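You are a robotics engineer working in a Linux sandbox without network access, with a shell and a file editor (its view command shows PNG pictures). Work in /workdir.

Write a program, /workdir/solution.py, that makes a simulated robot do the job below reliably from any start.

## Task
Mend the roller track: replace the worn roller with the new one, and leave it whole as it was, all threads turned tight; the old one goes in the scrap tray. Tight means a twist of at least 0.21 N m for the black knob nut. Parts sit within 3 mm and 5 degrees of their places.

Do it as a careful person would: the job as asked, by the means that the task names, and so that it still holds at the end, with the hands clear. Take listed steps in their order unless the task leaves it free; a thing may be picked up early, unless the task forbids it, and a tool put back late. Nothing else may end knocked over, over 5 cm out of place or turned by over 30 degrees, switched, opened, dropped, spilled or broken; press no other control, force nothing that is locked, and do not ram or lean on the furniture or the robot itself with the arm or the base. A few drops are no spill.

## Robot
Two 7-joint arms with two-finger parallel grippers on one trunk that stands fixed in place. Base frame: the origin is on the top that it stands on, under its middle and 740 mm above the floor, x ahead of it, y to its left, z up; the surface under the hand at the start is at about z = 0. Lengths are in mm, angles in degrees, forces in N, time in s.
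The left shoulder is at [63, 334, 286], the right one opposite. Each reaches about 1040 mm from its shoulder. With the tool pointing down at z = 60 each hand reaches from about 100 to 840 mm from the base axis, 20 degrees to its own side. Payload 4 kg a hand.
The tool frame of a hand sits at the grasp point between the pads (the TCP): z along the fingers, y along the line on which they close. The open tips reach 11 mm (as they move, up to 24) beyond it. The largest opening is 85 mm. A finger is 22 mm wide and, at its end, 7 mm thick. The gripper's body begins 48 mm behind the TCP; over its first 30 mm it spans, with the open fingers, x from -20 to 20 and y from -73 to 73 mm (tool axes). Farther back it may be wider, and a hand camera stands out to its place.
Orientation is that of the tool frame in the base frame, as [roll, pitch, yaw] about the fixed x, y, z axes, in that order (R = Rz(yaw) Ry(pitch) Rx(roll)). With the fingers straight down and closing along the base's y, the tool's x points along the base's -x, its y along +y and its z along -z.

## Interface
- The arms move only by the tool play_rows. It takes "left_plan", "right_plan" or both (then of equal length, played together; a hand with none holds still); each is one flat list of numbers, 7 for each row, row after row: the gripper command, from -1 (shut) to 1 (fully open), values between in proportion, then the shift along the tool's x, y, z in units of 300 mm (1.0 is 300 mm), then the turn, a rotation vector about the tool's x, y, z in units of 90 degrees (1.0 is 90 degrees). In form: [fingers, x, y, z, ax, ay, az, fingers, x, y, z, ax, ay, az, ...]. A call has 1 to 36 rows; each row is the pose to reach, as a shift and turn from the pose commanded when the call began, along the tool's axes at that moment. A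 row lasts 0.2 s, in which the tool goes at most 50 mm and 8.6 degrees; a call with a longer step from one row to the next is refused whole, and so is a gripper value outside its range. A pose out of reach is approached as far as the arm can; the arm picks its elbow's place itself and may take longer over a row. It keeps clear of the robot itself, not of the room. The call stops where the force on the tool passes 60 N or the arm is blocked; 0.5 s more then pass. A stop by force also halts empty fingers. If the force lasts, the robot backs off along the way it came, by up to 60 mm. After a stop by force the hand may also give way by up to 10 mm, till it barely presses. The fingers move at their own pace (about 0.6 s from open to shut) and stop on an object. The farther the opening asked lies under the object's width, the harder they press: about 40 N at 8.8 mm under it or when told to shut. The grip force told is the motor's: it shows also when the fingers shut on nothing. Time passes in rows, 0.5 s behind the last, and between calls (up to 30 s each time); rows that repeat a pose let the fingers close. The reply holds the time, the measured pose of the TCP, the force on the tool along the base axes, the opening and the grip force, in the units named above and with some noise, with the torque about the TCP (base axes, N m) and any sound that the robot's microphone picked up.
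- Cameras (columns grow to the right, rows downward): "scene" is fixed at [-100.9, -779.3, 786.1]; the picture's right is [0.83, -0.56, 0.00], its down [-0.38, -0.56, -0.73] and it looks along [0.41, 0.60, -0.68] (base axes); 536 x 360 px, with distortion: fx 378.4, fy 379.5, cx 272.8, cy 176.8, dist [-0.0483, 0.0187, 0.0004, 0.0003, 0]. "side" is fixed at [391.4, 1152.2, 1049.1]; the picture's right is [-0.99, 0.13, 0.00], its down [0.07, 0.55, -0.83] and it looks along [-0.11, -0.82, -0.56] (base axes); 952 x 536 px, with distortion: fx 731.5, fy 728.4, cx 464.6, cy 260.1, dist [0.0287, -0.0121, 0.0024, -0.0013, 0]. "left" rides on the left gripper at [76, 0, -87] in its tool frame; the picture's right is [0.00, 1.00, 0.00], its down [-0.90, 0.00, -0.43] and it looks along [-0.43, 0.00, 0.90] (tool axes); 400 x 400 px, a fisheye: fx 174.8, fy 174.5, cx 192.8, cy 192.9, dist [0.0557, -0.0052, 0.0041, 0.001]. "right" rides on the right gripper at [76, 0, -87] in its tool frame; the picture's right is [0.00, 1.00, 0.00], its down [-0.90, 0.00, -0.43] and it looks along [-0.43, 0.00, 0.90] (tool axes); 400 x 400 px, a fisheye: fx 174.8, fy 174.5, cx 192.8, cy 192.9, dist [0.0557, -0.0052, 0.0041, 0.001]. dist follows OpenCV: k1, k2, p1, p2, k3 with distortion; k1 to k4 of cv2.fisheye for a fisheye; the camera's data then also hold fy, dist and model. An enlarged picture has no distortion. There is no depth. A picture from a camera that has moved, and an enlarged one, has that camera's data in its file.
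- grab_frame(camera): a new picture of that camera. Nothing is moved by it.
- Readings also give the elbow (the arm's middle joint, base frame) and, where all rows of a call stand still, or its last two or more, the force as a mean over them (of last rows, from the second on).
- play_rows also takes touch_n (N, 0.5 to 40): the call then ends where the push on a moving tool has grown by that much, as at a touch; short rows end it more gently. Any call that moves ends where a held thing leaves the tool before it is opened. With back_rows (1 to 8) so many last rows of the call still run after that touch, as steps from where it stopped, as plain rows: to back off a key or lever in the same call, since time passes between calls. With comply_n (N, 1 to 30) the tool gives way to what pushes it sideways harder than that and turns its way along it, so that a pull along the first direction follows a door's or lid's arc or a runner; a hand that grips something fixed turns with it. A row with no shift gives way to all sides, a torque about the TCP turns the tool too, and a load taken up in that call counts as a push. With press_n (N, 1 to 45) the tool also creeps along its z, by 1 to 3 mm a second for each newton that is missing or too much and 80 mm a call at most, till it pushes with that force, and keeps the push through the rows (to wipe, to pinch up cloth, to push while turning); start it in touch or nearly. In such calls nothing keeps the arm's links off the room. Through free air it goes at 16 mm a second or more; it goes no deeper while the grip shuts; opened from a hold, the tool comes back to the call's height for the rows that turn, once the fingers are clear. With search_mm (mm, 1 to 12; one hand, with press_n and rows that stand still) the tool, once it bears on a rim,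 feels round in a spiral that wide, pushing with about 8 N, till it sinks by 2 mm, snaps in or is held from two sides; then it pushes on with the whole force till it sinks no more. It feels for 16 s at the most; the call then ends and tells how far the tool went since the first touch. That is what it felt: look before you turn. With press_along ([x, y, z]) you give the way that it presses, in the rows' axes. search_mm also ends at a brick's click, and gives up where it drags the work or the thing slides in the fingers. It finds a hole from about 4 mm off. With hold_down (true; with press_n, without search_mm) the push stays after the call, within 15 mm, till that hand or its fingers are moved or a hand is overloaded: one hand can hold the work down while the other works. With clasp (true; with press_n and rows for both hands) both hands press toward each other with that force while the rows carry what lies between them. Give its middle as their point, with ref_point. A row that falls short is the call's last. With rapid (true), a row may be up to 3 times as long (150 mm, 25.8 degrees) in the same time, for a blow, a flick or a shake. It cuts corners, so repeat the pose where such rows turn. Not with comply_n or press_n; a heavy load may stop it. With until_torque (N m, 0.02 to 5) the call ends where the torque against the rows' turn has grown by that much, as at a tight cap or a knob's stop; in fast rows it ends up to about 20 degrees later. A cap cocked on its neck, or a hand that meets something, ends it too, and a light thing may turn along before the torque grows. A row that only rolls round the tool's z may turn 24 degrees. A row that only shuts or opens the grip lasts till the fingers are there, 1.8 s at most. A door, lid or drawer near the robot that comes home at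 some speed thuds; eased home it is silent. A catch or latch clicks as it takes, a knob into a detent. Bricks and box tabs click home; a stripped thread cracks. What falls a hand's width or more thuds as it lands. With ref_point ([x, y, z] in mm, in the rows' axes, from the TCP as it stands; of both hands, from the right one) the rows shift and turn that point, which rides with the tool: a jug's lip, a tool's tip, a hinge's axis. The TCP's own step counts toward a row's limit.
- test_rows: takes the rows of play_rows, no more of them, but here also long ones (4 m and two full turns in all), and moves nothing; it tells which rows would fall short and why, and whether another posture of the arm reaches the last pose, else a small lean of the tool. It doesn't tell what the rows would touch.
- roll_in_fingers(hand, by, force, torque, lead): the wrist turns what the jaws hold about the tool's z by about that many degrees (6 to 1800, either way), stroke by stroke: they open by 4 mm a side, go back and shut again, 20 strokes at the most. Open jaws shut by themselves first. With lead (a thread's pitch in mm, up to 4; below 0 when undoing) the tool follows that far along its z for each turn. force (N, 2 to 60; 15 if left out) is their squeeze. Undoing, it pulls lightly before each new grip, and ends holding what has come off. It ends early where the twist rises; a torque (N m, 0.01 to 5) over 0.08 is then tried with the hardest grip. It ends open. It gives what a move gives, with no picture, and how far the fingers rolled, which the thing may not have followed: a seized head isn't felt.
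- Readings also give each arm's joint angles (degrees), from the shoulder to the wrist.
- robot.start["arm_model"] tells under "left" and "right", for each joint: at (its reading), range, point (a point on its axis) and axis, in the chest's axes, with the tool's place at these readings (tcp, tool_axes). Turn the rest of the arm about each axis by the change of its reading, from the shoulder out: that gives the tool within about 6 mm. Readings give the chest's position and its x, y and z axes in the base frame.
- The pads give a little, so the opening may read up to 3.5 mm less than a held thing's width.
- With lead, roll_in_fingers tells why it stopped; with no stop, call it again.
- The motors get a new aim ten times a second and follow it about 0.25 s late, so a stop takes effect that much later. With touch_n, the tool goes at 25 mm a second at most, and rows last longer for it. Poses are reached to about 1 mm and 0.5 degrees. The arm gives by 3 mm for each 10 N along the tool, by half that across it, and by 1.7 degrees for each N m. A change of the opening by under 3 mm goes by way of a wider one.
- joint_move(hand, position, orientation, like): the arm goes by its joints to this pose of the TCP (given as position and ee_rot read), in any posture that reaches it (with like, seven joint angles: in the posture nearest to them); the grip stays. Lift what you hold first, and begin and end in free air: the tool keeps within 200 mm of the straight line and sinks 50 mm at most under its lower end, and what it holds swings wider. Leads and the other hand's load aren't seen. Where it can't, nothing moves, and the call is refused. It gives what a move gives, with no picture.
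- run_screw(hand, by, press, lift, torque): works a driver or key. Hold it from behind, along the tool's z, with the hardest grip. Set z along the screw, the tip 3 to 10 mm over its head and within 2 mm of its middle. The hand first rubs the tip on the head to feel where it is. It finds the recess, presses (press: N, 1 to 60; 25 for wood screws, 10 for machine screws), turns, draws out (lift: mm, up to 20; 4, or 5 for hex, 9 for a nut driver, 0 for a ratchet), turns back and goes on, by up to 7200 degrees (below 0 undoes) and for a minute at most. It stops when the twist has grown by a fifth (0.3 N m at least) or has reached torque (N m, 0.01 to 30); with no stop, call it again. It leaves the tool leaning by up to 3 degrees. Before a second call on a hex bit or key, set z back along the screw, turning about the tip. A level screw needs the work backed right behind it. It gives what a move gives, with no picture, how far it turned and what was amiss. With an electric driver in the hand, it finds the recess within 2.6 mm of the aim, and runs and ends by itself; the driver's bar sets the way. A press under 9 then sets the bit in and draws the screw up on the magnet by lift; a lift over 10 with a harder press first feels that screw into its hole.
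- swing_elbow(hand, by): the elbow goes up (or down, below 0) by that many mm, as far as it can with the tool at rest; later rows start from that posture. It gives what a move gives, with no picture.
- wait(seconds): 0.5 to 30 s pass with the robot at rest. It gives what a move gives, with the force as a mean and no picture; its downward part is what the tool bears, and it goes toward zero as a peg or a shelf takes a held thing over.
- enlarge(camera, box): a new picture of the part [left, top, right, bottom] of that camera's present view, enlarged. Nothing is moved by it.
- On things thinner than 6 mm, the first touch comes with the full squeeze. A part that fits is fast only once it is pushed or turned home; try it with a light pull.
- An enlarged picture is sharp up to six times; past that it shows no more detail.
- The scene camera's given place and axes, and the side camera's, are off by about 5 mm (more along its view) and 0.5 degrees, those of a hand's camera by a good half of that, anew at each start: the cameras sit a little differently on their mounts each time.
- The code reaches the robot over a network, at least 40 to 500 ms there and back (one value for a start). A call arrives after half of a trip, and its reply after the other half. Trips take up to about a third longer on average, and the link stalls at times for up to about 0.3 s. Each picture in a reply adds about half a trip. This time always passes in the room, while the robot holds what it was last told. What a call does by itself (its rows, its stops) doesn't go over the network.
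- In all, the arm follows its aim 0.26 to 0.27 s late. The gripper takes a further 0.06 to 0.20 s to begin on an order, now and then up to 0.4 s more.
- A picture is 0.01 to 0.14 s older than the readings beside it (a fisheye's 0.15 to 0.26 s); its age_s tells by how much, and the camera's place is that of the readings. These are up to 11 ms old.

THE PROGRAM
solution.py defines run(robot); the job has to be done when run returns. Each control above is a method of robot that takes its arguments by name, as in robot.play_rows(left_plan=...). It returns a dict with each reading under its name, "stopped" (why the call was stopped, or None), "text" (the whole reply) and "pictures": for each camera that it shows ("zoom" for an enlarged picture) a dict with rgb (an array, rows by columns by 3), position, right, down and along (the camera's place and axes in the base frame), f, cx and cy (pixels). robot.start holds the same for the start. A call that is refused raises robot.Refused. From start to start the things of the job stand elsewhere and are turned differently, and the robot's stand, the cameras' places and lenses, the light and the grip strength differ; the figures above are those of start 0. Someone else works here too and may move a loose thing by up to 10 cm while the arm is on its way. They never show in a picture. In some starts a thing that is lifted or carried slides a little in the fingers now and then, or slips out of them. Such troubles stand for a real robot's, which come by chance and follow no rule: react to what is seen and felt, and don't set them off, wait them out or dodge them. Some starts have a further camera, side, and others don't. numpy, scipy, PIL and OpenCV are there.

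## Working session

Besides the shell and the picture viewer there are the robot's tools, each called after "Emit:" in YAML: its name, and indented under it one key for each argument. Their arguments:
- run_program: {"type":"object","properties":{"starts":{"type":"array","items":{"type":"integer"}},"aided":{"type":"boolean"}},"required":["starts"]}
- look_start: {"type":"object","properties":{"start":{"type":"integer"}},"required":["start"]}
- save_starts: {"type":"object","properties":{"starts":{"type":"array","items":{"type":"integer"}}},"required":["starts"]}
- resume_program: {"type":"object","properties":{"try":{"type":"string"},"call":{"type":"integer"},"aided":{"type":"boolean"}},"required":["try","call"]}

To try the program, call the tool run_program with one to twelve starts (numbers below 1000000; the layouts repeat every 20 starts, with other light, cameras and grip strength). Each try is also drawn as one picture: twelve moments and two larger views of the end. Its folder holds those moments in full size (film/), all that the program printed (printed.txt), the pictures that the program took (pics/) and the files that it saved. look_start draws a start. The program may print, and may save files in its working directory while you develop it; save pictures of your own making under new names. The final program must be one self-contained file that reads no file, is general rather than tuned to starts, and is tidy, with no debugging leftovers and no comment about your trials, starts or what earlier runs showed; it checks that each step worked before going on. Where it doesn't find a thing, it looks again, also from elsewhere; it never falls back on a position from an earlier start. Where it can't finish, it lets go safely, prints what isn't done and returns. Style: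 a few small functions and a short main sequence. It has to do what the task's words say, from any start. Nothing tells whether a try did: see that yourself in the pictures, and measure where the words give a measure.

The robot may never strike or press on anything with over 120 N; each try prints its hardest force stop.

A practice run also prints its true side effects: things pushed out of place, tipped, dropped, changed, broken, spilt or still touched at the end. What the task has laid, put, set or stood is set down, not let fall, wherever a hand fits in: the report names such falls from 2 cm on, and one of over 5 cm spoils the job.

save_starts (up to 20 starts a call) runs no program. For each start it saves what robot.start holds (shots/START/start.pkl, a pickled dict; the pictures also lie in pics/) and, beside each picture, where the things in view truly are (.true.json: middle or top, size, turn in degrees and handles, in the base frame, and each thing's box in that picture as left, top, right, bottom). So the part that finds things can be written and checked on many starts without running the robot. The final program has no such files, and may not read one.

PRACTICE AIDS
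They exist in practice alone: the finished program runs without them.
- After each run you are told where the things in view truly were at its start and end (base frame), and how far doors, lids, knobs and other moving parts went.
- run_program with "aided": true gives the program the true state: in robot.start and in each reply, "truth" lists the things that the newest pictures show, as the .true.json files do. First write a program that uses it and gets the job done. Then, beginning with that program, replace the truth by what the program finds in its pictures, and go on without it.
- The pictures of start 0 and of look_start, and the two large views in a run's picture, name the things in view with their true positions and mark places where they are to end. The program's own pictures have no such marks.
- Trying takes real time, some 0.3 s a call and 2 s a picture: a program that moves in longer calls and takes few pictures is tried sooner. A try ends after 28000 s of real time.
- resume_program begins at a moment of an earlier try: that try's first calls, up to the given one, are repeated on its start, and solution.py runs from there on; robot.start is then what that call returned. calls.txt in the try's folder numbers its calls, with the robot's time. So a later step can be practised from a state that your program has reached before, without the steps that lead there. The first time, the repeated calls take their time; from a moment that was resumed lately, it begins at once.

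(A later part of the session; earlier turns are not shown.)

```bash
cd /workdir/dev/src021; cat a_geometry.py b_vision.py c_room.py
```

```text
"""Mend the roller track: knobs and rails off, worn roller into the tray, new roller in, rails and knobs back on.

Lengths are in mm and angles in degrees. A pose is a 4 x 4 matrix in the base frame. A part's own frame sits at
its middle, with x along its length and z up.
"""
import itertools
from contextlib import suppress
from dataclasses import dataclass
from typing import Callable

import cv2
import numpy as np
from scipy.optimize import least_squares
from scipy.spatial.transform import Rotation


class Unfinished(Exception):
    """A step could not be done."""


# ---------------------------------------------------------------- geometry

inverse = np.linalg.inv


def frame(position=(0, 0, 0), yaw=0.0, pitch=0.0, roll=0.0):
    pose = np.eye(4)
    pose[:3, :3] = Rotation.from_euler("ZYX", [yaw, pitch, roll], degrees=True).as_matrix()
    pose[:3, 3] = position
    return pose


def motion(vector):
    """The pose given by a shift and a rotation vector."""
    pose = np.eye(4)
    pose[:3, :3] = Rotation.from_rotvec(vector[3:], degrees=True).as_matrix()
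    pose[:3, 3] = vector[:3]
    return pose


def vector_of(pose):
    return np.r_[pose[:3, 3], Rotation.from_matrix(pose[:3, :3]).as_rotvec(degrees=True)]


def apply(pose, points):
    return np.asarray(points, float) @ pose[:3, :3].T + pose[:3, 3]


def raised(pose, height):
    return frame((0, 0, height)) @ pose


def yaw_of(pose):
    return np.degrees(np.arctan2(pose[..., 1, 0], pose[..., 0, 0]))


def levelled(pose):
    return frame(pose[:3, 3], yaw_of(pose))


def distance(a, b):
    return np.linalg.norm(a[:3, 3] - b[:3, 3])


def wrap(angle):
    return (angle + 180) % 360 - 180


def steps(first, last, step):
    """Even steps, none longer than step, that lead from first to last."""
    return np.linspace(first, last, int(abs(last - first) / step) + 2)[1:]


def box(length, width, height):
    return np.array(list(itertools.product((-0.5, 0.5), repeat=3))) * (length, width, height)


def ring(diameter):
    turns = np.linspace(0, 2 * np.pi, 24, endpoint=False)
    return np.c_[np.cos(turns), np.sin(turns), 0 * turns] * diameter / 2


# ---------------------------------------------------------------- the things, as drawn on the leaflet

def ramp(value, zero, one):
    return np.clip((value - zero) / (one - zero), 0, 1)


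def chroma(rgb):
    """Log ratios of red and of blue to green, which hardly change with the light."""
    light = np.log(rgb + 4.0)
    return light[..., 0] - light[..., 1], light[..., 2] - light[..., 1]


def yellow(rgb):
    r, b = chroma(rgb)
    return ramp(b, -0.22, -0.42) * ramp(r, 0.55, 0.4)


def blue(rgb):
    return ramp(chroma(rgb)[1], 0.32, 0.45)


def red(rgb):
    r, b = chroma(rgb)
    return ramp(r, 0.25, 0.4) * ramp(b, -0.5, -0.35)


def dull(rgb):
    r, b = chroma(rgb)
    return ramp(r, -0.28, -0.16) * ramp(r, 0.5, 0.3) * ramp(abs(b), 0.4, 0.28) * ramp(rgb.max(axis=-1), 150, 110)


@dataclass(eq=False)
class Kind:
    size: tuple
    colour: Callable
    solids: list                # corner points of the convex pieces that show in the kind's colour
    holes: tuple = ()           # middles of the holes in its top
    levels: tuple = ()          # heights of its middle where it may lie: on the table, in its places, on the track
    depth: float = 0.0          # how far below its middle the fingertips reach when they grip it


RAIL_Y, RAIL_Z, KNOB_Z, ROLLER_Z, TRACK_TOP, HOLE = 68.0, 54.0, 69.5, 36.0, 78.0, 7.2
THREAD = 6.0            # how far a knob stands above its seat where its thread begins; the pitch is 1 mm
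SLOTS = np.arange(-125, 126, 50)
TRACK = Kind((320, 154, 16), yellow, [box(320, 18, 16) + (0, y, 0) for y in (-RAIL_Y, RAIL_Y)],
             [(x, y, 8) for x in (-100, 100) for y in (-RAIL_Y, RAIL_Y)])
RAIL = Kind((320, 18, 16), yellow, [box(320, 18, 16)], [(-100, 0, 8), (100, 0, 8)], (8, RAIL_Z), depth=4)
KNOB = Kind((28, 28, 15), dull, [ring(28) + (0, 0, 7.5)], [(0, 0, 7.5)], (7.5, 57, KNOB_Z + THREAD), depth=5)
ROLLER = Kind((141, 28, 28), blue, [np.vstack([ring(27.7)[:, ::-1] + (x, 0, 0) for x in (-57, 57)])], (),
              (14, 28, ROLLER_Z, 56), depth=8)
WORN = Kind(ROLLER.size, dull, ROLLER.solids, (), (14, 18, 56), depth=8)
TRAY = Kind((180, 110, 35), red, [box(180, 110, 0) + (0, 0, 17.5)], (), (17.5,))


# ---------------------------------------------------------------- seeing

SURE = 0.33             # the share of an outline that must be borne out for a thing to count as seen
LYING, ASKEW, HELD = (10, 10, 0, 0, 0, 10), (10, 10, 10, 0, 5, 10), (12, 0.5, 2, 0, 5, 0.5)     # spreads for fit
CELL = 4
GRID = np.dstack(np.meshgrid(np.arange(-200.0, 800, CELL), np.arange(-1100.0, 1100, CELL), indexing="ij"))


def grid_at(z):
    return np.dstack([GRID, np.full(GRID.shape[:2], z)])


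class View:
    """A picture with its camera."""

    def __init__(self, picture, correction=np.eye(4), gap=0.0):
        self.lens, self.rgb, self.gap = picture, picture["rgb"].astype(np.float32), gap
        axes = Rotation.from_matrix(np.column_stack([picture[axis] for axis in ("right", "down", "along")]))
        self.pose = motion(np.r_[picture["position"], axes.as_rotvec(degrees=True)]) @ correction

    def project(self, points):
        """Pixels of points in the base frame, and whether the camera has a free view that way."""
        x, y, z = np.moveaxis(apply(inverse(self.pose), points), -1, 0)
        k, off_axis = self.lens["dist"], np.hypot(x, y) + 1e-9
        angle = np.arctan2(off_axis, z)
        if self.lens.get("model") == "fisheye":
            x, y = np.array([x, y]) * angle * np.polyval([*k[::-1], 1], angle ** 2) / off_axis
            gripper = (y > 0.04) & (abs(x) < 0.3 + 1.2 * y)
            between_fingers = (y < 0.48) & (abs(x) < self.gap / 330)
            seen = (angle < 1.05) & (between_fingers | ~gripper)
        else:
            z = np.maximum(z, 1.0)
            x, y = np.array([x, y]) * np.polyval([k[1], k[0], 1], (off_axis / z) ** 2) / z
            seen = angle < 0.75
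        pixels = np.stack([self.lens["cx"] + self.lens["f"] * x, self.lens["cy"] + self.lens["fy"] * y], axis=-1)
        return pixels, seen & ((pixels > 1) & (pixels < np.array(self.rgb.shape[1::-1]) - 2)).all(axis=-1)

    def sample(self, pixels):
        return cv2.remap(self.rgb, pixels.astype(np.float32), None, cv2.INTER_LINEAR)

    def from_above(self, z):
        """The colours on the table's grid at height z, and the cells that the picture shows."""
        pixels, seen = self.project(grid_at(z))
        return self.sample(pixels), seen


def outline(view, kind, pose):
    """Points along a thing's silhouette and holes, the way it runs there and whether it is a hole's rim."""
    loops, points, ways, rims = [], [], [], []
    for solid in kind.solids:
        rays = apply(pose, solid) - view.pose[:3, 3]
        flat = rays[:, :2] / np.maximum(-rays[:, 2:], 1.0)
        loops.append((solid[cv2.convexHull(flat.astype(np.float32), returnPoints=False).ravel()], False))
    for corners, rim in loops + [(ring(HOLE)[::-2] + hole, True) for hole in kind.holes]:
        for a, b in zip(corners, np.roll(corners, -1, axis=0)):
            way, count = (b - a) / np.linalg.norm(b - a), int(np.clip(np.linalg.norm(b - a) / 2, 1, 40))
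            if abs(way[0]) > 0.9 or a[2] + b[2] > -6 or pose[2, 3] > 70:     # else a support may hide this end
                points += [a + (b - a) * (k + 0.5) / count for k in range(count)]
                ways += [way] * count
                rims += [rim] * count
    return np.array(points), np.array(ways), np.array(rims)


def edges(view, kind, pose, reach):
    """Looks across the expected outline, reach pixels each way, for the place where the thing's colour ends.

    Gives the outline's points in view, their normals in the picture, the pixels found, whether one was found, and
    whether the outline runs across the thing there.
    """
    points, ways, rims = outline(view, kind, pose)
    pixels, seen = view.project(apply(pose, points))
    normals = (view.project(apply(pose, points + 0.5 * ways))[0] - pixels)[:, ::-1] * (-1, 1)
    normals /= np.linalg.norm(normals, axis=1, keepdims=True) + 1e-9
    steps = np.arange(-reach - 2, reach + 2.1, 0.5)
    profile = view.sample(pixels[:, None] + steps[:, None] * normals[:, None])
    inside, light = kind.colour(profile), profile.sum(axis=2) + 1
    slope = np.linalg.norm(profile[:, 5:-3] - profile[:, 3:-5], axis=2)
    darker = ramp(light[:, 8:] / light[:, :-8], 0.9, 0.7) * rims[:, None]
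    gate, steps = inside[:, :-8] * np.maximum(1 - inside[:, 8:], darker), steps[4:-4]
    peak = steps[np.argmax(slope * gate * np.exp(-(steps / reach) ** 2), axis=1)]
    near = np.abs(steps - peak[:, None]) <= 1.5
    weights = slope ** 2 * near + 1e-6
    pixels += normals * ((weights * steps).sum(axis=1) / weights.sum(axis=1))[:, None]
    found, across = (gate * near).max(axis=1) > 0.4, abs(ways[:, 0]) < 0.7
    return [column[seen] for column in (points, normals, pixels, found, across)]


def fit(views, kind, pose, spread, mount_spread=(0,) * 6):
    """Lays a thing's outline onto the pictures.

    The spreads tell how far the thing's pose and the camera's mounting may be off (shift, then turn). Gives the
    pose, the correction to the camera, and the share of the outline that the pictures bear out, along the thing or
    across it, whichever is less.
    """
    spreads = np.r_[spread, mount_spread] * np.repeat((1, kind is not KNOB, 1, 1), 3)
    free, values = spreads > 0, np.zeros(np.count_nonzero(spreads))
    cameras = [view.pose for view in views]

    def settle(values):
        change = np.zeros(12)
        change[free] = values * spreads[free]
        for view, camera in zip(views, cameras):
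            view.pose = camera @ motion(change[6:])
        return pose @ motion(change[:6]), motion(change[6:])

    def misfit(values):
        placed = settle(values)[0]
        return np.concatenate([((view.project(apply(placed, points))[0] - pixels) * normals).sum(axis=1) * found
                               for view, (points, normals, pixels, found, _) in zip(views, matches)])

    def softened(values):
        errors = misfit(values)
        return np.r_[errors / (1 + (errors * 8 / reach) ** 2) ** 0.3, values]

    for reach in (12, 12, 8, 5, 3, 3):
        matches = [edges(view, kind, settle(values)[0], reach) for view in views]
        values = least_squares(softened, values, max_nfev=12).x
    found, across = (np.concatenate([match[k] for match in matches]) for k in (3, 4))
    good = found & (np.abs(misfit(values)) < 1.2)
    return (*settle(values), min(good[group].sum() / max(group.sum(), 6) for group in (across, ~across)))


def candidates(views, kind, z):
    """Level poses at height z where the pictures show a patch of the kind's colour and shape, best first."""
    layers = [view.from_above(z + np.vstack(kind.solids)[:, 2].mean()) for view in views]
    votes, voters = np.sum([(kind.colour(rgb) * seen, seen) for rgb, seen in layers], axis=0)
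    evidence = np.float32(votes / np.maximum(voters, 1))
    yaws, scores, half = np.arange(0, 1 if kind is KNOB else 180, 4), [], int(kind.size[0] / CELL / 1.6) + 8
    for yaw in yaws:
        shape = np.zeros((2 * half + 1,) * 2, np.uint8)
        for solid in kind.solids:
            corners = (apply(frame(yaw=yaw), solid)[:, 1::-1] / CELL + half) * 16
            cv2.fillConvexPoly(shape, cv2.convexHull(corners.astype(np.int32)), 1, shift=4)
        core, rim = cv2.erode(shape, None), cv2.dilate(shape, None, iterations=4) - cv2.dilate(shape, None)
        scores.append(cv2.filter2D(evidence, -1, core / core.sum() - 1.5 * rim / rim.sum()))
    best, turn = np.max(scores, axis=0), np.argmax(scores, axis=0)
    peaks = np.argwhere((best == cv2.dilate(best, np.ones((9, 9)))) & (best > 0.2))
    return [frame((*GRID[i, j], z), yaws[turn[i, j]]) for i, j in sorted(peaks, key=lambda p: -best[tuple(p)])]


class Room:
    """What a set of pictures tells about the table: how high things stand on it, and where a loose thing lies."""

    def __init__(self, views, track):
        self.views, self.widened = views, {}
        along, across, _ = np.moveaxis(apply(inverse(track), grid_at(0)), -1, 0)
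        layers = [(np.dstack(chroma(rgb)), seen) for rgb, seen in (view.from_above(0) for view in views)]
        in_front = (abs(along) < 400) & (across < -85) & (across > -200)
        mat = np.median(np.vstack([tint[seen & in_front] for tint, seen in layers]), axis=0)
        bare = [seen & (np.linalg.norm(tint - mat, axis=2) < 0.4 * np.linalg.norm(mat)) for tint, seen in layers]
        bare = cv2.medianBlur(np.uint8(np.any(bare, axis=0)), 3)
        patches = cv2.connectedComponents(bare)[1]
        table = np.uint8(np.isin(patches, patches[in_front & (bare > 0)]))
        cv2.fillConvexPoly(table, cv2.convexHull(cv2.findNonZero(table)), 1)
        leaflet = cv2.morphologyEx((1 - bare) * (across > 95), cv2.MORPH_OPEN, np.ones((25, 25)))
        front = np.min(across[(leaflet > 0) & (abs(along) < 230)], initial=150)
        x, y = np.moveaxis(GRID, -1, 0)
        self.top = np.max([np.where(table, np.where(bare, -50, 55), 600),      # a wall or shelf may stand beside it
                           np.where((abs(along) < 165) & (abs(across) < 82), TRACK_TOP, -50),
                           np.where(leaflet, np.minimum(1.4 * (across - front) + 10, 270), -50),
                           np.where((x < 82) & (abs(y) < 35), 105, -50),                        # the robot's bracket,
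                           np.where(np.hypot(x, y) < 52, 400, -50),                             # its pole
                           np.where(np.hypot(x - 60, abs(y) - 330) < 50, 400, -50)], axis=0)    # and its arms' feet

    def height(self, points, radius):
        """The top of the highest thing within radius of each point."""
        size = 2 * round(radius / CELL) + 1
        if size not in self.widened:
            disc = cv2.getStructuringElement(cv2.MORPH_ELLIPSE, (size, size))
            self.widened[size] = cv2.dilate(self.top.astype(np.float32), disc)
        cells = np.clip(np.round((points[..., :2] - GRID[0, 0]) / CELL).astype(int), 0, np.array(self.top.shape) - 1)
        return self.widened[size][cells[..., 0], cells[..., 1]]

    def clear(self, poses, balls, margin):
        """For each pose, whether the balls that ride with it stay above all things within margin of them."""
        poses = np.asarray(poses)
        middles = [poses[:, :3] @ np.r_[ball[:3], 1] for ball in balls]
        return np.all([middle[:, 2] - radius > self.height(middle, radius + margin)
                       for middle, radius in zip(middles, balls[:, 3])], axis=0)

    def locate(self, kind, last, others, views, least):
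        """The pose of a thing that was last seen at last, if at all, and is none of the others; or None."""
        def possible(pose):
            return self.height(pose[:3, 3], 0) < 100 and all(np.hypot(*(pose - other)[:2, 3]) > 20 for other in others)

        def rated(guess, spread=LYING, doubt=0.0):
            pose, _, support = fit(views, kind, guess, spread)
            if last is not None:
                doubt += max(np.hypot(*(pose - last)[:2, 3]) - 110, 0) / 500
            return (support - doubt) * possible(pose), pose

        found = [(0, None) if last is None else rated(last)]
        for level in kind.levels if found[0][0] < 0.7 else ():
            guesses = [guess for guess in candidates(views, kind, level)
                       if possible(guess) and (level > 30) == (self.height(guess[:3, 3], 0) == TRACK_TOP)]
            found += [rated(guess) for guess in guesses[:4]] + [rated(guess, ASKEW, 0.2) for guess in guesses[:1]]
        rating, pose = max(found, key=lambda entry: entry[0])
        if rating < least:
            return None
        turn = 0 if last is None else wrap(yaw_of(last) - yaw_of(pose))
        return pose @ frame(yaw=turn if kind is KNOB else 180 * (abs(turn) > 90))
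```

```bash
cd /workdir/dev/src021; cat d_arm.py; cat z_debug.py
```

```text
# ---------------------------------------------------------------- the arm

DOWN = frame(roll=180)
WRIST = np.array([0, 0, -310, 1.0])
OPEN, SHUT = 38.0, 0.0
HAND = np.array([(0, -23, 13, 11), (0, 23, 13, 11), (0, -33, -22, 16), (0, 33, -22, 16), (0, -36, -62, 20),
                 (0, 36, -62, 20), (76, 0, -90, 22), (-58, 0, -95, 24), (0, 0, -120, 46), (0, 0, -200, 46),
                 (0, 0, -300, 60)], float)     # balls (x, y, z, radius) that fill the hand and the wrist


class Arm:
    """One arm. Rows count from the pose last commanded, which no reading tells, so it is followed here as aim."""

    def __init__(self, robot, side):
        self.robot, self.side, self.reading = robot, side, robot.start
        self.shoulder = np.array([60, 330 if side == "left" else -330, 285.0])
        self.aim, self.checks, self.opening = self.pose, 1, OPEN
        self.correction = np.eye(4)

    def read(self, name):
        return np.array(self.reading[f"{self.side}_{name}"], float)

    @property
    def pose(self):
        return frame(self.read("position"), *self.read("ee_rot")[::-1])

    def look(self):
        picture = self.robot.grab_frame(camera=self.side)["pictures"][self.side]
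        return View(picture, self.correction, self.read("finger_gap"))

    def holds(self, kind):
        return -5 < self.read("finger_gap") - kind.size[1] < 2.5

    def twist(self, centre):
        """The torque against tightening, about the upright axis through centre."""
        lever = (self.read("position") - centre) / 1000
        return (self.read("ft_torque") + np.cross(lever, self.read("contact_force")))[2]

    # ---- reach

    def azimuth(self, point):
        return np.degrees(np.arctan2(point[..., 1] - self.shoulder[1], point[..., 0] - self.shoulder[0]))

    def comfortable(self, poses):
        """For each pose, whether the elbow and the last joint stay well inside their ranges."""
        poses = np.asarray(poses)
        wrists = poses[..., :3, :] @ WRIST
        span = np.linalg.norm(wrists - self.shoulder, axis=-1)
        return (span > 248) & (span < 715) & (abs(wrap(yaw_of(poses) - self.azimuth(wrists))) < 150)

    def reaches(self, *legs):
        """Asks the robot whether it can follow these lists of poses, one after the other."""
        poses = [pose for leg in legs for pose in leg[::-(len(leg) * len(legs) // 36 + 1)][::-1]]
        return "every row is in reach" in self.robot.test_rows(**self.plan(poses, [OPEN] * 36))["text"]

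    def lifted(self, pose, z):
        """The pose at height z or above, drawn toward the shoulder if it would be out of reach up there."""
        pose = raised(pose, max(z - pose[2, 3], 0))
        x, y, up = pose[:3] @ WRIST - self.shoulder
        excess = min(np.sqrt(max(714 ** 2 - up ** 2, 0)) / np.hypot(x, y) - 1, 0)
        return frame((x * excess, y * excess, 0)) @ pose

    # ---- ways

    def coordinates(self, pose):
        """Position, heading, lean and tilt, with the heading counted the way the last joint can turn."""
        angles = Rotation.from_matrix((pose @ DOWN)[:3, :3]).as_euler("ZYX", degrees=True)
        outward = self.azimuth(pose[:3] @ WRIST)
        return np.r_[pose[:3, 3], outward + wrap(angles[0] - outward), angles[1:]]

    def way(self, start, goal, step=35, bend=0, turning=(0, 1)):
        """Poses, one for each row, from start to goal: bent round the shoulder, and turning over a part of the way."""
        a, b, share = self.coordinates(start), self.coordinates(goal), np.linspace(0, 1, 51)
        path = a + (b - a) * np.repeat([share, ramp(share, *turning)], 3, axis=0).T
        plane = (path[:, :2] - self.shoulder[:2]) @ (1, 1j)
        detour = bend * (plane[0] * (plane[-1] / plane[0]) ** share - plane)
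        path[:, :2] += np.c_[detour.real, detour.imag]
        moves = np.diff(path, axis=0, prepend=path[:1])
        rows = np.cumsum(np.maximum(np.linalg.norm(moves[:, :3], axis=1) / step, abs(moves[:, 3:]).sum(axis=1) / 8))
        path = np.transpose([np.interp(steps(0, rows[-1], 1), rows, column) for column in path.T])
        poses = np.tile(np.eye(4), (len(path), 1, 1))
        poses[:, :3, :3] = Rotation.from_euler("ZYX", path[:, 3:], degrees=True).as_matrix()
        poses[:, :3, 3] = path[:, :3]
        return list(poses @ DOWN)

    def arch(self, start, goal, z, bend=1, turning=(0, 1), allowed=len):
        """A way that goes across at height z or above; None if that part of it is not allowed."""
        ends = [self.lifted(pose, z) for pose in (start, goal)]
        across = self.way(*ends, 30, bend, turning)
        return self.way(start, ends[0]) + across + self.way(ends[1], goal) if allowed(across) else None

    # ---- moving

    def plan(self, poses, openings):
        rows, turn = [], np.zeros(3)
        for pose, opening in zip(poses, openings):
            shift, short = np.split(vector_of(inverse(self.aim) @ pose), 2)
            long = short * (1 - 360 / max(np.linalg.norm(short), 1e-6))
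            turn = min(short, long, key=lambda option: np.linalg.norm(option - turn))
            rows.append([opening / 42.5 - 1, *shift / 300, *turn / 90])
        return {f"{self.side}_plan": np.round(rows, 6).ravel().tolist()}

    def follow(self, poses, openings=None, **options):
        """Plays the poses as rows. Gives False if something stopped the arm."""
        openings = openings or [self.opening] * len(poses)
        for k in range(0, len(poses), 36):
            self.reading = self.robot.play_rows(**self.plan(poses[k:k + 36], openings[k:]), **options)
            self.aim, self.opening = poses[k:k + 36][-1], openings[k:k + 36][-1]
            short = distance(self.aim, self.pose) > (2 if "out of reach" in self.reading["text"] else 10)
            if self.reading["stopped"] or "press_n" in options or short:
                self.aim, self.checks = self.pose, 1
                return False
        return True

    def glide(self, poses):
        """Follows poses through free air, and lets the reading at the end trim the aim."""
        if not self.follow(poses + poses[-1:]):
            raise Unfinished("the arm did not get where it was sent")
        self.checks = min(self.checks + 1, 6)
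        self.aim = self.aim @ motion(vector_of(inverse(self.aim) @ self.pose) / self.checks)

    def move(self, goal, step=35):
        self.glide(self.way(self.aim, goal, step))

    def feel(self, goal, force, step=5):
        """Moves slowly and stops at a touch. Gives False if there was one."""
        return self.follow(self.way(self.aim, goal, step), touch_n=force)

    def feel_for_hole(self):
        self.follow([self.aim] * 3, press_n=8, search_mm=4, press_along=(-self.aim[2, :3]).tolist())

    def fingers(self, opening):
        self.follow([self.aim], [opening])

    def take_posture(self, pose):
        """Goes by the joints to a high pose, with the elbow up. Gives False if the robot finds no way."""
        sign = 1 if self.side == "right" else -1
        outward, heading = self.azimuth(pose[:3] @ WRIST), self.coordinates(pose)[3]
        try:
            self.reading = self.robot.joint_move(
                hand=self.side, position=pose[:3, 3].tolist(),
                orientation=Rotation.from_matrix(pose[:3, :3]).as_euler("xyz", degrees=True).tolist(),
                like=[sign * outward, 10, 0, 95, 0, 75, sign * (heading - outward)])
        except self.robot.Refused:
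            return False
        self.aim, self.checks = (self.pose, 1) if distance(pose, self.pose) > 3 else (pose, 6)
        return True

    def travel(self, pose):
        """Takes the empty hand up and across to a high pose, or as near as it gets.

        It goes by the joints, since in rows the elbow drifts aside till the first joint is at its end.
        """
        if self.aim[2, 3] < pose[2, 3] - 10:
            self.follow(self.way(self.aim, self.lifted(self.aim, pose[2, 3])))
        if not self.take_posture(pose):
            self.follow(self.way(self.aim, pose, bend=1))
            self.take_posture(pose)

# ======================= DEV ONLY =======================
import pickle, functools, traceback, builtins
np.set_printoptions(precision=1, suppress=True, linewidth=200)
_S = dict(n=0, arm=None, truth=None, quiet=0, log=[], short=[])
def _log(*a): _S['log'].append(' '.join(map(str, a)))
def print(*a): _log(_t(), '!!', *a); _S['short'].append(_t() + ' ' + ' '.join(map(str, a))[:150])
def _pp(p): return 'None' if p is None else str(np.r_[p[:3, 3], Rotation.from_matrix(p[:3, :3]).as_euler('ZYX', degrees=True)])
def _t(): return '%6.1f' % (_S['arm'].reading['time_s'] if _S['arm'] else 0)
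def _look(self):
    r = self.robot.grab_frame(camera=self.side); _S['truth'] = r.get('truth'); _S['n'] += 1
    pickle.dump(dict(pic=r['pictures'][self.side], truth=r.get('truth'), corr=self.correction, tool=self.pose, gap=self.read('finger_gap')), open('v%03d.pkl' % _S['n'], 'wb'))
    return View(r['pictures'][self.side], self.correction, self.read('finger_gap'))
Arm.look = _look
_follow = Arm.follow
def _f(self, poses, openings=None, **o):
    _S['arm'] = self
    ok = _follow(self, poses, openings, **o); r = self.reading; n = self.side
    snd = [l for l in r['text'].split('\n') if 'sound' in l or 'hear' in l or 'short' in l or 'reach' in l]
    if o or not ok or snd:
        _log(_t(), '   f', len(poses), list(o), self.coordinates(self.pose), 'lag', (poses[-1] - self.pose)[:3, 3], 'F', r[n + '_contact_force'], 'Tz', r[n + '_ft_torque'][2], 'gap', r[n + '_finger_gap'], r.get(n + '_grasp_force'),
             'J', np.round(r[n + '_joint angles']).astype(int), (r['stopped'] or '')[:130], snd or '')
    return ok
Arm.follow = _f
_names = {id(RAIL): 'guide rail', id(KNOB): 'black knob nut', id(ROLLER): 'roller', id(WORN): 'worn roller', id(TRAY): 'scrap tray'}
def _true(kind, pose):
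    T = [t for t in _S['truth'] or [] if t['name'] == _names.get(id(kind)) and 'centre' in t]
    t = min(T, key=lambda t: np.linalg.norm(t['centre'] - pose[:3, 3])) if T and pose is not None else None
    return t and ('TRUE', t['centre'], t['yaw'], t['tilt'])
_fit = fit
def fit(views, kind, pose, spread, mount_spread=(0,) * 6):
    out = _fit(views, kind, pose, spread, mount_spread)
    if not _S['quiet'] or (_S['quiet'] == 1):
        _log(_t(), '  fit v%03d' % _S['n'], _names.get(id(kind), 'track'), 'guess', _pp(pose), '->', _pp(out[0]), 'sup %.2f' % out[2], _true(kind, out[0]), vector_of(out[1]).round(2).tolist() if any(mount_spread) else '')
    if _S['quiet']: _S['quiet'] += 1
    return out
_locate = Room.locate
def _lc(self, kind, last, *a):
    _S['quiet'] = 1
    try: out = _locate(self, kind, last, *a)
    finally: k, _S['quiet'] = _S['quiet'] - 1, 0
    _log(_t(), '  locate', _names[id(kind)], k, 'fits ->', _pp(out), _true(kind, out))
    return out
Room.locate = _lc
def _trace(cls, name, show=None):
    f = getattr(cls, name)
    @functools.wraps(f)
    def g(self, *a, **k):
        label = a[0].name if a and isinstance(a[0], Part) else ''
        if show is None: _log(_t(), '>', name, label, k or '')
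        out = f(self, *a, **k)
        if show: _log(_t(), ' ', name, label, show(self, a, out))
        return out
    setattr(cls, name, g)
for _n in ('take_off', 'scrap', 'put_in', 'screw_on', 'survey', 'recover'): _trace(Bench, _n)
_trace(Bench, 'choose', lambda s, a, o: 'pick %s place %s target %s' % (s.arm.coordinates(o[0] @ o[1]), s.arm.coordinates(o[2] @ o[1]), _pp(o[2])))
_trace(Bench, 'take_hold', lambda s, a, o: o)
_trace(Bench, 'run_down', lambda s, a, o: (o, round(a[0].turns)))
_trace(Bench, 'lower', lambda s, a, o: o)
_trace(Arm, 'twist', lambda s, a, o: '%.2f' % o)
_trace(Arm, 'take_posture', lambda s, a, o: (s.side, o, s.coordinates(a[0]), s.read('joint angles').round()))
_reaches = Arm.reaches
def _r(self, *legs):
    ok = _reaches(self, *legs)
    if not ok:
        q = [pose for leg in legs for pose in leg[::-(len(leg) * len(legs) // 36 + 1)][::-1]]
        _log('     unreachable', self.coordinates(legs[0][-1]), self.coordinates(q[-1]), len(q), self.robot.test_rows(**self.plan(q, [self.opening] * 36))['text'][:260].replace('\n', ' '))
    return ok
Arm.reaches = _r
_run = run
def run(robot):
    try: _run(robot)
    except Exception: _log(traceback.format_exc()); _S['short'].append(traceback.format_exc()[-400:])
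    open('log.txt', 'w').write('\n'.join(_S['log']) + '\n')
    builtins.print('\n'.join(_S['short'][-6:]), '\nEND', _t(), 'searches', sum('search_mm' in l for l in _S['log']))
```

```bash
cd /workdir/dev/src021; cat e_job.py
```

```text
# ---------------------------------------------------------------- handling the parts

CARRY_Z = 100.0         # the height of a carried part's middle: just above the knobs
TRAVEL_Z = 320.0        # the height at which the empty hand goes across: above the leaflet
TIGHT = 0.36            # N m; safely above the 0.21 asked for


@dataclass(eq=False)
class Part:
    name: str
    kind: Kind
    home: np.ndarray = None     # its place in the track
    pose: np.ndarray = None     # where it was last seen or put
    seated: bool = False        # whether it is in its place; for a knob, on its stud
    turns: float = 0.0          # how many degrees a knob is unscrewed


def grip(kind, heading=0.0, lean=0.0, offset=0.0):
    """The tool's pose in a part's frame: the camera toward heading, the wrist leaning that way."""
    slant = np.sin(np.radians(lean))
    tips = frame((offset - 10 * slant, 0, 11 * abs(slant) - kind.depth), pitch=lean)
    return frame(yaw=heading) @ tips @ frame((0, 0, 23.5)) @ DOWN


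def holds_for(kind):
    """Ways to hold a part, with what each costs: upright and in the middle is best."""
    if kind is KNOB:
        ways = itertools.product((0,), (0, 15, 25, 32), (0,))
    elif kind is RAIL:
        ways = itertools.product((0, 180), (0, 15, 25, 32, 37), (0, 50, 100, 145))
    else:
        ways = itertools.product((0,), (0, 12, 20, -12), (0,))
    return [(6 * abs(lean) + 4 * offset, grip(kind, heading, lean, offset)) for heading, lean, offset in ways]


def alike(kind, pose):
    """Poses in which a part looks the same as in this one, with what each costs. A rail keeps its way round."""
    if kind is KNOB:
        return [(0, pose @ frame(yaw=yaw)) for yaw in range(0, 360, 30)]
    if kind is RAIL:
        return [(0, pose)]
    return [(10 * abs(roll), pose @ frame(yaw=yaw, roll=roll)) for yaw in (0, 180) for roll in (0, -20, 20)]


def balls(kind, hold):
    """Balls in the tool's frame that fill the hand and the part in it."""
    length, width, _ = kind.size
    spine = np.outer(np.linspace(-1, 1, length // 20), ((length - width) / 2, 0, 0))
    return np.vstack([HAND, np.c_[apply(inverse(hold), spine), np.full(len(spine), width / 2)]])


def above(pose, hold):
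    """The tool's pose at carrying height over a part's pose."""
    return raised(pose, max(CARRY_Z - pose[2, 3], 12)) @ hold


def effort(source, target):
    return distance(source, target) + abs(wrap(yaw_of(source) - yaw_of(target)))


class Bench:
    """The working arm, and what it knows of the things on the table."""

    def __init__(self, arm, track):
        self.arm, self.track, self.room, self.parts = arm, track, None, []
        self.held, self.hold, self.mishaps, self.dice = None, None, [], np.random.default_rng(0)
        self.troubles = (Unfinished, arm.robot.Refused)

    # ---- getting about

    def route(self, start, goal, shape=HAND, heights=(0, 180, 300)):
        """A way for the hand that is in reach and keeps clear of things, or None."""
        def allowed(poses):
            return self.arm.comfortable(poses).all() and self.room.clear(poses, shape, 8).all()

        ways = itertools.product(heights, (0, 1, 2), ((0, 1), (0, 0.2), (0.4, 0.6), (0.8, 1)))
        return next(filter(None, (self.arm.arch(start, goal, *way, allowed) for way in ways)), None)

    def way_to(self, goal):
        return self.route(self.arm.aim, goal) or self.arm.arch(self.arm.aim, goal, 300)

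    def approach(self, pose, *legs):
        """Takes the hand, if empty, high over a pose. Gives whether it can go down to it and on along the legs."""
        if not self.held:
            self.arm.travel(self.arm.lifted(pose, TRAVEL_Z))
        return self.arm.reaches(self.way_to(raised(pose, 30)) + [pose], *legs)

    def viewpoint(self, along, across, turn=0.0, z=TRAVEL_Z):
        """An upright pose over a point given in the track's frame, drawn into the arm's easy reach."""
        offset = (apply(self.track, (along, across, 0)) - self.arm.shoulder)[:2]
        offset *= np.clip(np.linalg.norm(offset), 215, 590) / np.linalg.norm(offset)
        position = np.r_[self.arm.shoulder[:2] + offset, z]
        return frame(position, self.arm.azimuth(position) + turn) @ DOWN

    def view_from(self, *spot):
        self.arm.travel(self.viewpoint(*spot))
        return self.arm.look()

    # ---- looking

    def calibrate(self, z):
        """Finds the track exactly, and with it how the hand's camera really sits. Gives the slots, worn one first."""
        views = [self.view_from(0, -15)]
        self.track = find_track(views, self.track)
        for turn in (-90, 90, 0):
            self.arm.glide(self.arm.arch(self.arm.aim, self.viewpoint(0, -15, turn, z), 0))
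            views.append(self.arm.look())
        track, correction, support = fit(views, TRACK, self.track, (20, 20, 0.3, 0, 0, 5), (4, 4, 4, 0.4, 0.4, 0.4))
        slots = [track @ frame((x, 0, ROLLER_Z - RAIL_Z), 90) for x in SLOTS]
        blues = [share_of(blue, views, apply(slot, np.linspace((-45, 0, 12), (45, 0, 12), 20))) for slot in slots]
        if support < 0.5 or not min(blues) < 0.35 < 0.5 < sorted(blues)[1]:
            return None
        self.track, self.arm.correction = track, correction
        return [slots[k] for k in np.argsort(blues)]

    def survey(self, wide=False):
        """Looks over the table, from nearby or also from farther out, and maps what stands on it."""
        spots = [(-270, -40), (0, -20), (270, -40)]
        if wide:
            spots += [(420, -120, -70), (120, 40, 80), (-120, 40, -80), (-420, -120, 70)]
        if apply(inverse(self.track), self.arm.aim[:3, 3])[0] > 0:
            spots.reverse()
        self.room = Room([self.view_from(*spot) for spot in spots], self.track)

    def locate(self, part, views, least=SURE):
        others = [other.pose for other in self.parts if other.kind is part.kind and other is not part]
        return self.room.locate(part.kind, part.pose, others, views, least)

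    def find(self, part):
        """Finds a loose thing in the last survey's pictures, or else in a wider survey's."""
        pose = self.locate(part, self.room.views, 0.45)
        if pose is None:
            self.survey(wide=True)
            pose = self.locate(part, self.room.views)
        if pose is None:
            raise Unfinished(f"the {part.name} was not found")
        part.seated = part.home is not None and distance(pose, part.home) < (9 if part.kind is KNOB else 3)
        part.pose = part.home if part.seated else pose

    def measure(self, kind, guess, spread, within):
        """Fits a thing in a new picture from where the hand is. Gives its pose, or None if it is not near guess."""
        pose, _, support = fit([self.arm.look()], kind, guess, spread)
        return pose if support > SURE and distance(pose, guess) < within else None

    # ---- planning

    def free_spots(self, kind, source, hold):
        """Some poses on the bare table for a part held in this way, with what each costs."""
        spots, shape = grid_at(kind.size[2] / 2)[::3, ::3].reshape(-1, 3), balls(kind, hold)
        spots = spots[(apply(inverse(self.track), spots)[:, 1] < RAIL_Y + 10) & (self.room.height(spots, 16) < 0)]
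        for yaw in range(0, 360, 45 if kind is KNOB else 90):
            poses = np.tile(frame(yaw=yaw_of(self.track) + yaw), (len(spots), 1, 1))
            poses[:, :3, 3] = spots
            poses = poses[self.arm.comfortable(poses @ hold)]
            room = sum(self.room.clear(poses @ hold, shape, margin).astype(int) for margin in (8, 22, 40))
            reach = np.linalg.norm(poses[:, :2, 3] - self.arm.shoulder[:2], axis=1)
            fees = np.array([np.inf, 450, 120, 0])[room] + 2 * np.maximum(abs(reach - 400) - 140, 0)
            costs = fees + np.linalg.norm(poses[:, :3, 3] - source[:3, 3], axis=1)
            for _ in range(6):
                if np.isfinite(costs).any():
                    best = np.argmin(costs)
                    yield fees[best], poses[best]
                    costs[np.linalg.norm(poses[:, :3, 3] - poses[best, :3, 3], axis=1) < 70] = np.inf

    def fits(self, pose):
        """Whether the arm can take this pose at a part, with the hand's body clear of the tall things about."""
        return self.arm.comfortable([pose, raised(pose, 30)]).all() and self.room.clear([raised(pose, 25)], HAND[4:], 0)

    def awkwardness(self, pose):
        """What a pose of the hand costs: for a twisted wrist, a finger by the track's wall, a past failure."""
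        twisted = abs(wrap(yaw_of(pose) - self.arm.azimuth(pose[:3, 3])))
        cramped = pose[2, 3] < 40 and TRACK_TOP in self.room.height(apply(pose, [(0, -26, 20), (0, 26, 20)]), 14)
        failures = sum(np.linalg.norm((pose - mishap)[:2] @ (40, 0, -60, 1)) < 25 for mishap in self.mishaps)
        return twisted / 2 + 1000 * cramped + 400 * failures + self.dice.uniform(0, 40 * len(self.mishaps))

    def reckon(self, priced, hold):
        """Those of a part's poses that the hand can take with this hold, with their full costs."""
        return [(cost + self.awkwardness(pose @ hold), pose) for cost, pose in priced if self.fits(pose @ hold)]

    def choose(self, part, place=None):
        """The plainest way to take a part to a place or a free spot: its pose as gripped, the hold and the target."""
        arm, kind, options = self.arm, part.kind, []
        for cost, hold in [(0, self.hold)] if self.held else holds_for(kind):
            sources = [(0, arm.aim @ inverse(hold))] if self.held else self.reckon(alike(kind, part.pose), hold)
            if sources:
                targets = self.free_spots(kind, part.pose, hold) if place is None else alike(kind, place)
                options += [(cost + extra + fee + effort(source, target), source, hold, target)
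                            for fee, target in self.reckon(targets, hold) for extra, source in sources]
        options.sort(key=lambda option: option[0])
        for heights in ((0,), (180, 300)):
            routes = ((option, self.route(above(*option[1:3]), above(option[3], option[2]), balls(kind, option[2]),
                                          heights)) for option in options)
            for (_, source, hold, target), poses in itertools.islice(filter(lambda entry: entry[1], routes), 30):
                if self.approach(source @ hold, poses + [target @ hold]):
                    return source, hold, target
        raise Unfinished(f"there is no way to move the {part.name}")

    # ---- picking up and setting down

    def check_grip(self, part):
        if not self.arm.holds(part.kind):
            part.seated = False
            raise Unfinished(f"the {part.name} is not in the fingers")

    def grasp(self, part, pick):
        """Goes down onto a part and shuts the fingers on it."""
        self.arm.opening = part.kind.size[1] + 10
        self.arm.feel(pick, force=6)
        if distance(self.arm.pose, pick) < 3.5:
            self.arm.fingers(SHUT)
        self.check_grip(part)

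    def lift(self, part, hold):
        start = self.arm.aim
        if not (self.arm.feel(above(start @ inverse(hold), hold), force=20) and self.arm.holds(part.kind)):
            if self.arm.holds(part.kind):
                self.arm.feel(start, force=20)
            raise Unfinished(f"the {part.name} did not come up")
        self.held, self.hold, part.seated = part, hold, False

    def pick_up(self, part, place=None):
        """Grips and lifts a part in a way that suits where it is to go. Gives its pose there."""
        source, hold, target = self.choose(part, place)
        self.arm.glide(self.way_to(above(source, hold)))
        if not (part.kind is WORN and part.seated):             # it hardly shows against the track's frame
            seen = self.locate(part, [self.arm.look()])
            if seen is None or distance(seen, part.pose) > 25:
                part.seated = False
                raise Unfinished(f"the {part.name} is no longer where it was")
            source, part.pose = seen @ inverse(part.pose) @ source, seen
            self.arm.move(above(source, hold))
        self.grasp(part, source @ hold)
        if part.kind in (RAIL, ROLLER) and self.measure(part.kind, source, HELD, within=6) is None:
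            part.seated = False
            raise Unfinished(f"the {part.name} is not gripped where it should be")
        self.lift(part, hold)
        return target

    def carry(self, target):
        arm, goal = self.arm, above(target, self.hold)
        arm.glide(self.route(arm.aim, goal, balls(self.held.kind, self.hold)) or arm.arch(arm.aim, goal, 0))

    def lower(self, target, snug):
        """Lowers the held part till it rests, feeling for the hole if it is to fit. Gives whether it got down."""
        arm, goal = self.arm, target @ self.hold
        arm.move(above(target, self.hold))
        arm.feel(raised(goal, -5), force=4, step=3)
        for searches in range(3):
            self.check_grip(self.held)
            if (arm.pose - goal)[2, 3] < (4 if snug else 12):       # the part may have slid down in the fingers
                return True
            if snug and searches < 2:
                arm.feel_for_hole()
        arm.feel(above(target, self.hold), force=20)
        return False

    def allow_for_slide(self, least):
        """Looks how the held part lies in the fingers, and goes by that if it is off by more than least."""
        kind, expected = self.held.kind, self.arm.pose @ inverse(self.hold)
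        seen = self.measure(kind, expected, (3, 3, 3, 0, 0, 0) if kind is KNOB else HELD, within=25)
        if seen is not None and np.linalg.norm(vector_of(inverse(expected) @ seen)) > least:
            self.hold = inverse(seen) @ self.arm.pose

    def deliver(self, target, snug=False):
        """Carries the held part to target and sets it down."""
        part = self.held
        self.carry(target)
        for least in (2, 0):
            self.check_grip(part)
            if snug:
                self.allow_for_slide(least)
            if self.lower(target, snug):
                self.let_go()
                part.pose = levelled(target)
                return
        raise Unfinished(f"the {part.name} does not go down into its place")

    def lay_aside(self):
        self.deliver(self.choose(self.held)[2])

    def let_go(self):
        if self.held:
            self.held.pose, self.held = levelled(self.arm.pose @ inverse(self.hold)), None
        self.arm.fingers(OPEN)
        self.arm.follow(self.arm.way(self.arm.aim, raised(self.arm.aim, max(125 - self.arm.aim[2, 3], 0)), step=20))

    def recover(self):
        """Sets down whatever is in the hand, on a free spot or else right below, and takes the hand up."""
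        for left in (3, 2, 1, 0):
            self.mishaps.append(self.arm.pose)
            if not (self.held and self.arm.holds(self.held.kind)):
                break
            with suppress(*self.troubles):
                if left:
                    return self.lay_aside()
                self.arm.feel(raised(self.arm.aim, 20 - self.arm.aim[2, 3]), force=4, step=3)
        self.let_go()

    # ---- turning the knobs

    def round_stud(self, knob, lean, angles):
        """Poses of the hand on a knob at its present height, turned by these angles from facing outward."""
        centre = knob.home[:3, 3] + (0, 0, np.clip(knob.turns / 360, 0, THREAD))
        return [frame(centre) @ grip(KNOB, self.arm.azimuth(centre) + angle, lean) for angle in angles]

    def take_hold(self, knob, side):
        """Grips a knob at one side of a stroke, with the least lean that leaves room. Gives lean and half stroke."""
        for lean in (0, 10, 15, 20, 25, 30, 35):
            angles = np.arange(-140, 141, 10)
            awkward = angles[~self.arm.comfortable(self.round_stud(knob, lean, angles))]
            half = min([*(abs(awkward) - 10), 70 if lean else 140])
            stroke = self.round_stud(knob, lean, np.linspace(side * half, -side * half, 15))
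            if half >= 60 and self.approach(stroke[0], stroke):
                self.arm.glide(self.way_to(raised(stroke[0], CARRY_Z - KNOB_Z)))
                self.grasp(knob, stroke[0])
                return lean, half
        raise Unfinished(f"the {knob.name} is out of reach")

    def regrip(self, knob, lean, angle):
        """Opens the fingers at the end of a stroke and grips the knob again at its beginning."""
        back = self.round_stud(knob, lean, [angle, *steps(angle, -angle, 8.4 if lean else 23.5), -angle, -angle])
        self.arm.follow([self.arm.aim, *back], [OPEN] * len(back) + [SHUT])
        self.check_grip(knob)

    def unscrew(self, knob):
        """Turns a knob, stroke by stroke, till a light pull lifts it."""
        lean, half = self.take_hold(knob, -1)
        while knob.turns < 2 * 360 * THREAD:
            stroke = self.round_stud(knob, lean, steps(-half, half, 8.4 if lean else 23.5))
            pulled = self.arm.follow(stroke + [raised(stroke[-1], 5)] * 2)
            knob.turns += 2 * half
            if pulled and (self.arm.aim - self.arm.pose)[2, 3] < 2 and self.arm.holds(KNOB):
                knob.turns = 360 * THREAD
                return self.lift(knob, grip(KNOB, lean=lean))
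            self.regrip(knob, lean, half)
        raise Unfinished(f"the {knob.name} does not come off")

    def run_down(self, knob):
        """Turns a knob down: swiftly while it runs free, in small steps once it resists. Gives whether it is tight."""
        arm, centre, twists = self.arm, knob.home[:3, 3], []
        lean, half = self.take_hold(knob, 1)
        while knob.turns > -720:
            if twists or not arm.follow(self.round_stud(knob, lean, steps(half, -half, 8.4)), until_torque=0.3):
                for angle in steps(wrap(yaw_of(arm.aim) - arm.azimuth(centre)), -half, 5):
                    arm.follow(self.round_stud(knob, lean, [angle]))
                    twists.append(arm.twist(centre))
                    if sum(twists[-3:]) > 3 * TIGHT or sum(twists[-24:]) > 24 * TIGHT / 3:      # or the fingers slip
                        knob.turns -= half - angle
                        return True
                twists = twists if np.mean(twists[-6:]) > 0.08 else []
            knob.turns -= 2 * half
            self.regrip(knob, lean, -half)
        return False

    # ---- the steps of the job

    def take_off(self, part):
        """Moves a knob or a rail from the track to a free spot on the table."""
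        if part.kind is KNOB and part.seated:
            self.unscrew(part)
            self.lay_aside()
        elif part.pose[2, 3] > 12:
            self.deliver(self.pick_up(part))

    def scrap(self, worn, tray):
        """Lays the worn roller in the tray, and checks that the tray is still round it."""
        self.find(tray)
        if inside(worn.pose, tray.pose):
            return
        spot = inverse(tray.pose) @ self.pick_up(worn, tray.pose)
        self.carry(tray.pose @ spot)
        seen = self.locate(tray, [self.arm.look()], 0.45)
        if seen is not None and distance(seen, tray.pose) > 8:
            tray.pose = seen
        self.deliver(tray.pose @ spot)
        if not inside(worn.pose, self.locate(tray, [self.arm.look()])):
            raise Unfinished(f"the {worn.name} is not in the tray")

    def put_in(self, part):
        """Seats a rail or the new roller in the track, and checks that it lies there."""
        if not part.seated:
            self.deliver(self.pick_up(part, part.home), snug=True)
            if self.measure(part.kind, part.home, LYING, within=3) is None:
                raise Unfinished(f"the {part.name} is not seen in its place")
            part.seated = True

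    def screw_on(self, knob):
        """Sets a knob on its stud and tightens it. If it jams early or never grips, it comes off again."""
        if not knob.seated:
            self.deliver(self.pick_up(knob, raised(knob.home, THREAD)), snug=True)
            knob.seated = True
        tight = self.run_down(knob)
        self.let_go()
        if not tight or knob.turns > 360:
            self.take_off(knob)
            raise Unfinished(f"the {knob.name} does not run down its thread")

    def do(self, step, part, *more):
        """Does a step after a new look at the table, and starts it over if it goes wrong."""
        self.mishaps = []
        for tries in range(8):
            try:
                self.survey(wide=tries > 1)
                if not part.seated:
                    self.find(part)
                return step(part, *more)
            except self.troubles as trouble:
                print(f"Trouble: {trouble}.")
                self.recover()
        raise Unfinished("a step went wrong again and again")


# ---------------------------------------------------------------- the job

def share_of(colour, views, points):
    """How much of these points shows in a colour, over all pictures that see them."""
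    shares = [colour(view.sample(pixels[None]))[0][seen] for view in views for pixels, seen in [view.project(points)]]
    return np.concatenate([*shares, [0.5]]).mean()


def inside(pose, tray):
    return tray is not None and (abs(apply(inverse(tray), pose[:3, 3])) < (70, 45, 12)).all()


def find_track(views, known=None):
    """The track's rough pose, with its y away from the robot; the one known so far if the pictures show none."""
    for pose in candidates(views, TRACK, RAIL_Z + 4)[:1]:
        return raised(pose, -4) @ frame(yaw=0 if pose[:2, 1] @ pose[:2, 3] > 0 else 180)
    return known


def set_up(robot):
    """Finds the track, parks the arm that is farther from it and gives the other one's bench."""
    arms = [Arm(robot, side) for side in ("left", "right")]
    track = find_track([View(picture) for picture in robot.start["pictures"].values()])
    for arm in arms:
        if track is None:
            arm.travel(frame((330, 0.7 * arm.shoulder[1], 420)) @ DOWN)
            track = find_track([arm.look(), View(robot.grab_frame(camera="scene")["pictures"]["scene"])])
    if track is None:
        raise Unfinished("the track was not found")
    arm, idle = sorted(arms, key=lambda arm: abs(arm.shoulder[1] - track[1, 3]))
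    side = np.sign(idle.shoulder[1])
    idle.travel(frame((160, 680 * side, 400), 75 * side) @ DOWN)
    bench = Bench(arm, track)
    arm.travel(bench.viewpoint(0, -15, z=380))
    return bench


def list_steps(bench):
    """Takes stock of the track's parts. Gives the steps of the job: what each does, how, and to what."""
    slots = bench.calibrate(150) or bench.calibrate(190) or bench.calibrate(230)
    if not slots:
        raise Unfinished("the rails and the worn roller could not be made out")
    sides = (("near", -RAIL_Y), ("far", RAIL_Y))
    knobs = [Part(f"{name} knob", KNOB, bench.track @ frame((0, y, KNOB_Z - RAIL_Z))) for name, y in sides]
    rails = [Part(f"{name} rail", RAIL, bench.track @ frame((0, y, 0))) for name, y in sides]
    worn = Part("worn roller", WORN, slots[0])
    bench.parts = [*knobs, *rails, worn, *(Part("roller", ROLLER, slot) for slot in slots[1:])]
    for part in bench.parts:
        part.pose, part.seated = part.home, True
    new, tray = Part("new roller", ROLLER, slots[0]), Part("scrap tray", TRAY)
    bench.survey()
    bench.find(new)
    bench.find(tray)
    return [*((bench.take_off, part) for part in knobs + rails),
            (bench.scrap, worn, tray),
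            *((bench.put_in, part) for part in [new, *rails[::-1]]),
            *((bench.screw_on, knob) for knob in knobs[::-1])]


def run(robot):
    todo = None
    try:
        bench = set_up(robot)
        todo = list_steps(bench)
        while todo:
            bench.do(*todo[0])
            todo.pop(0)
        bench.arm.move(bench.arm.lifted(bench.arm.aim, 250))
    except (Unfinished, robot.Refused) as trouble:
        left = [f"{step.__name__.replace('_', ' ')} the {part.name}" for step, part, *_ in todo or ()]
        print(f"Stopped, as {trouble}. Not done: {'the whole job' if todo is None else ', '.join(left) or 'nothing'}.")
```

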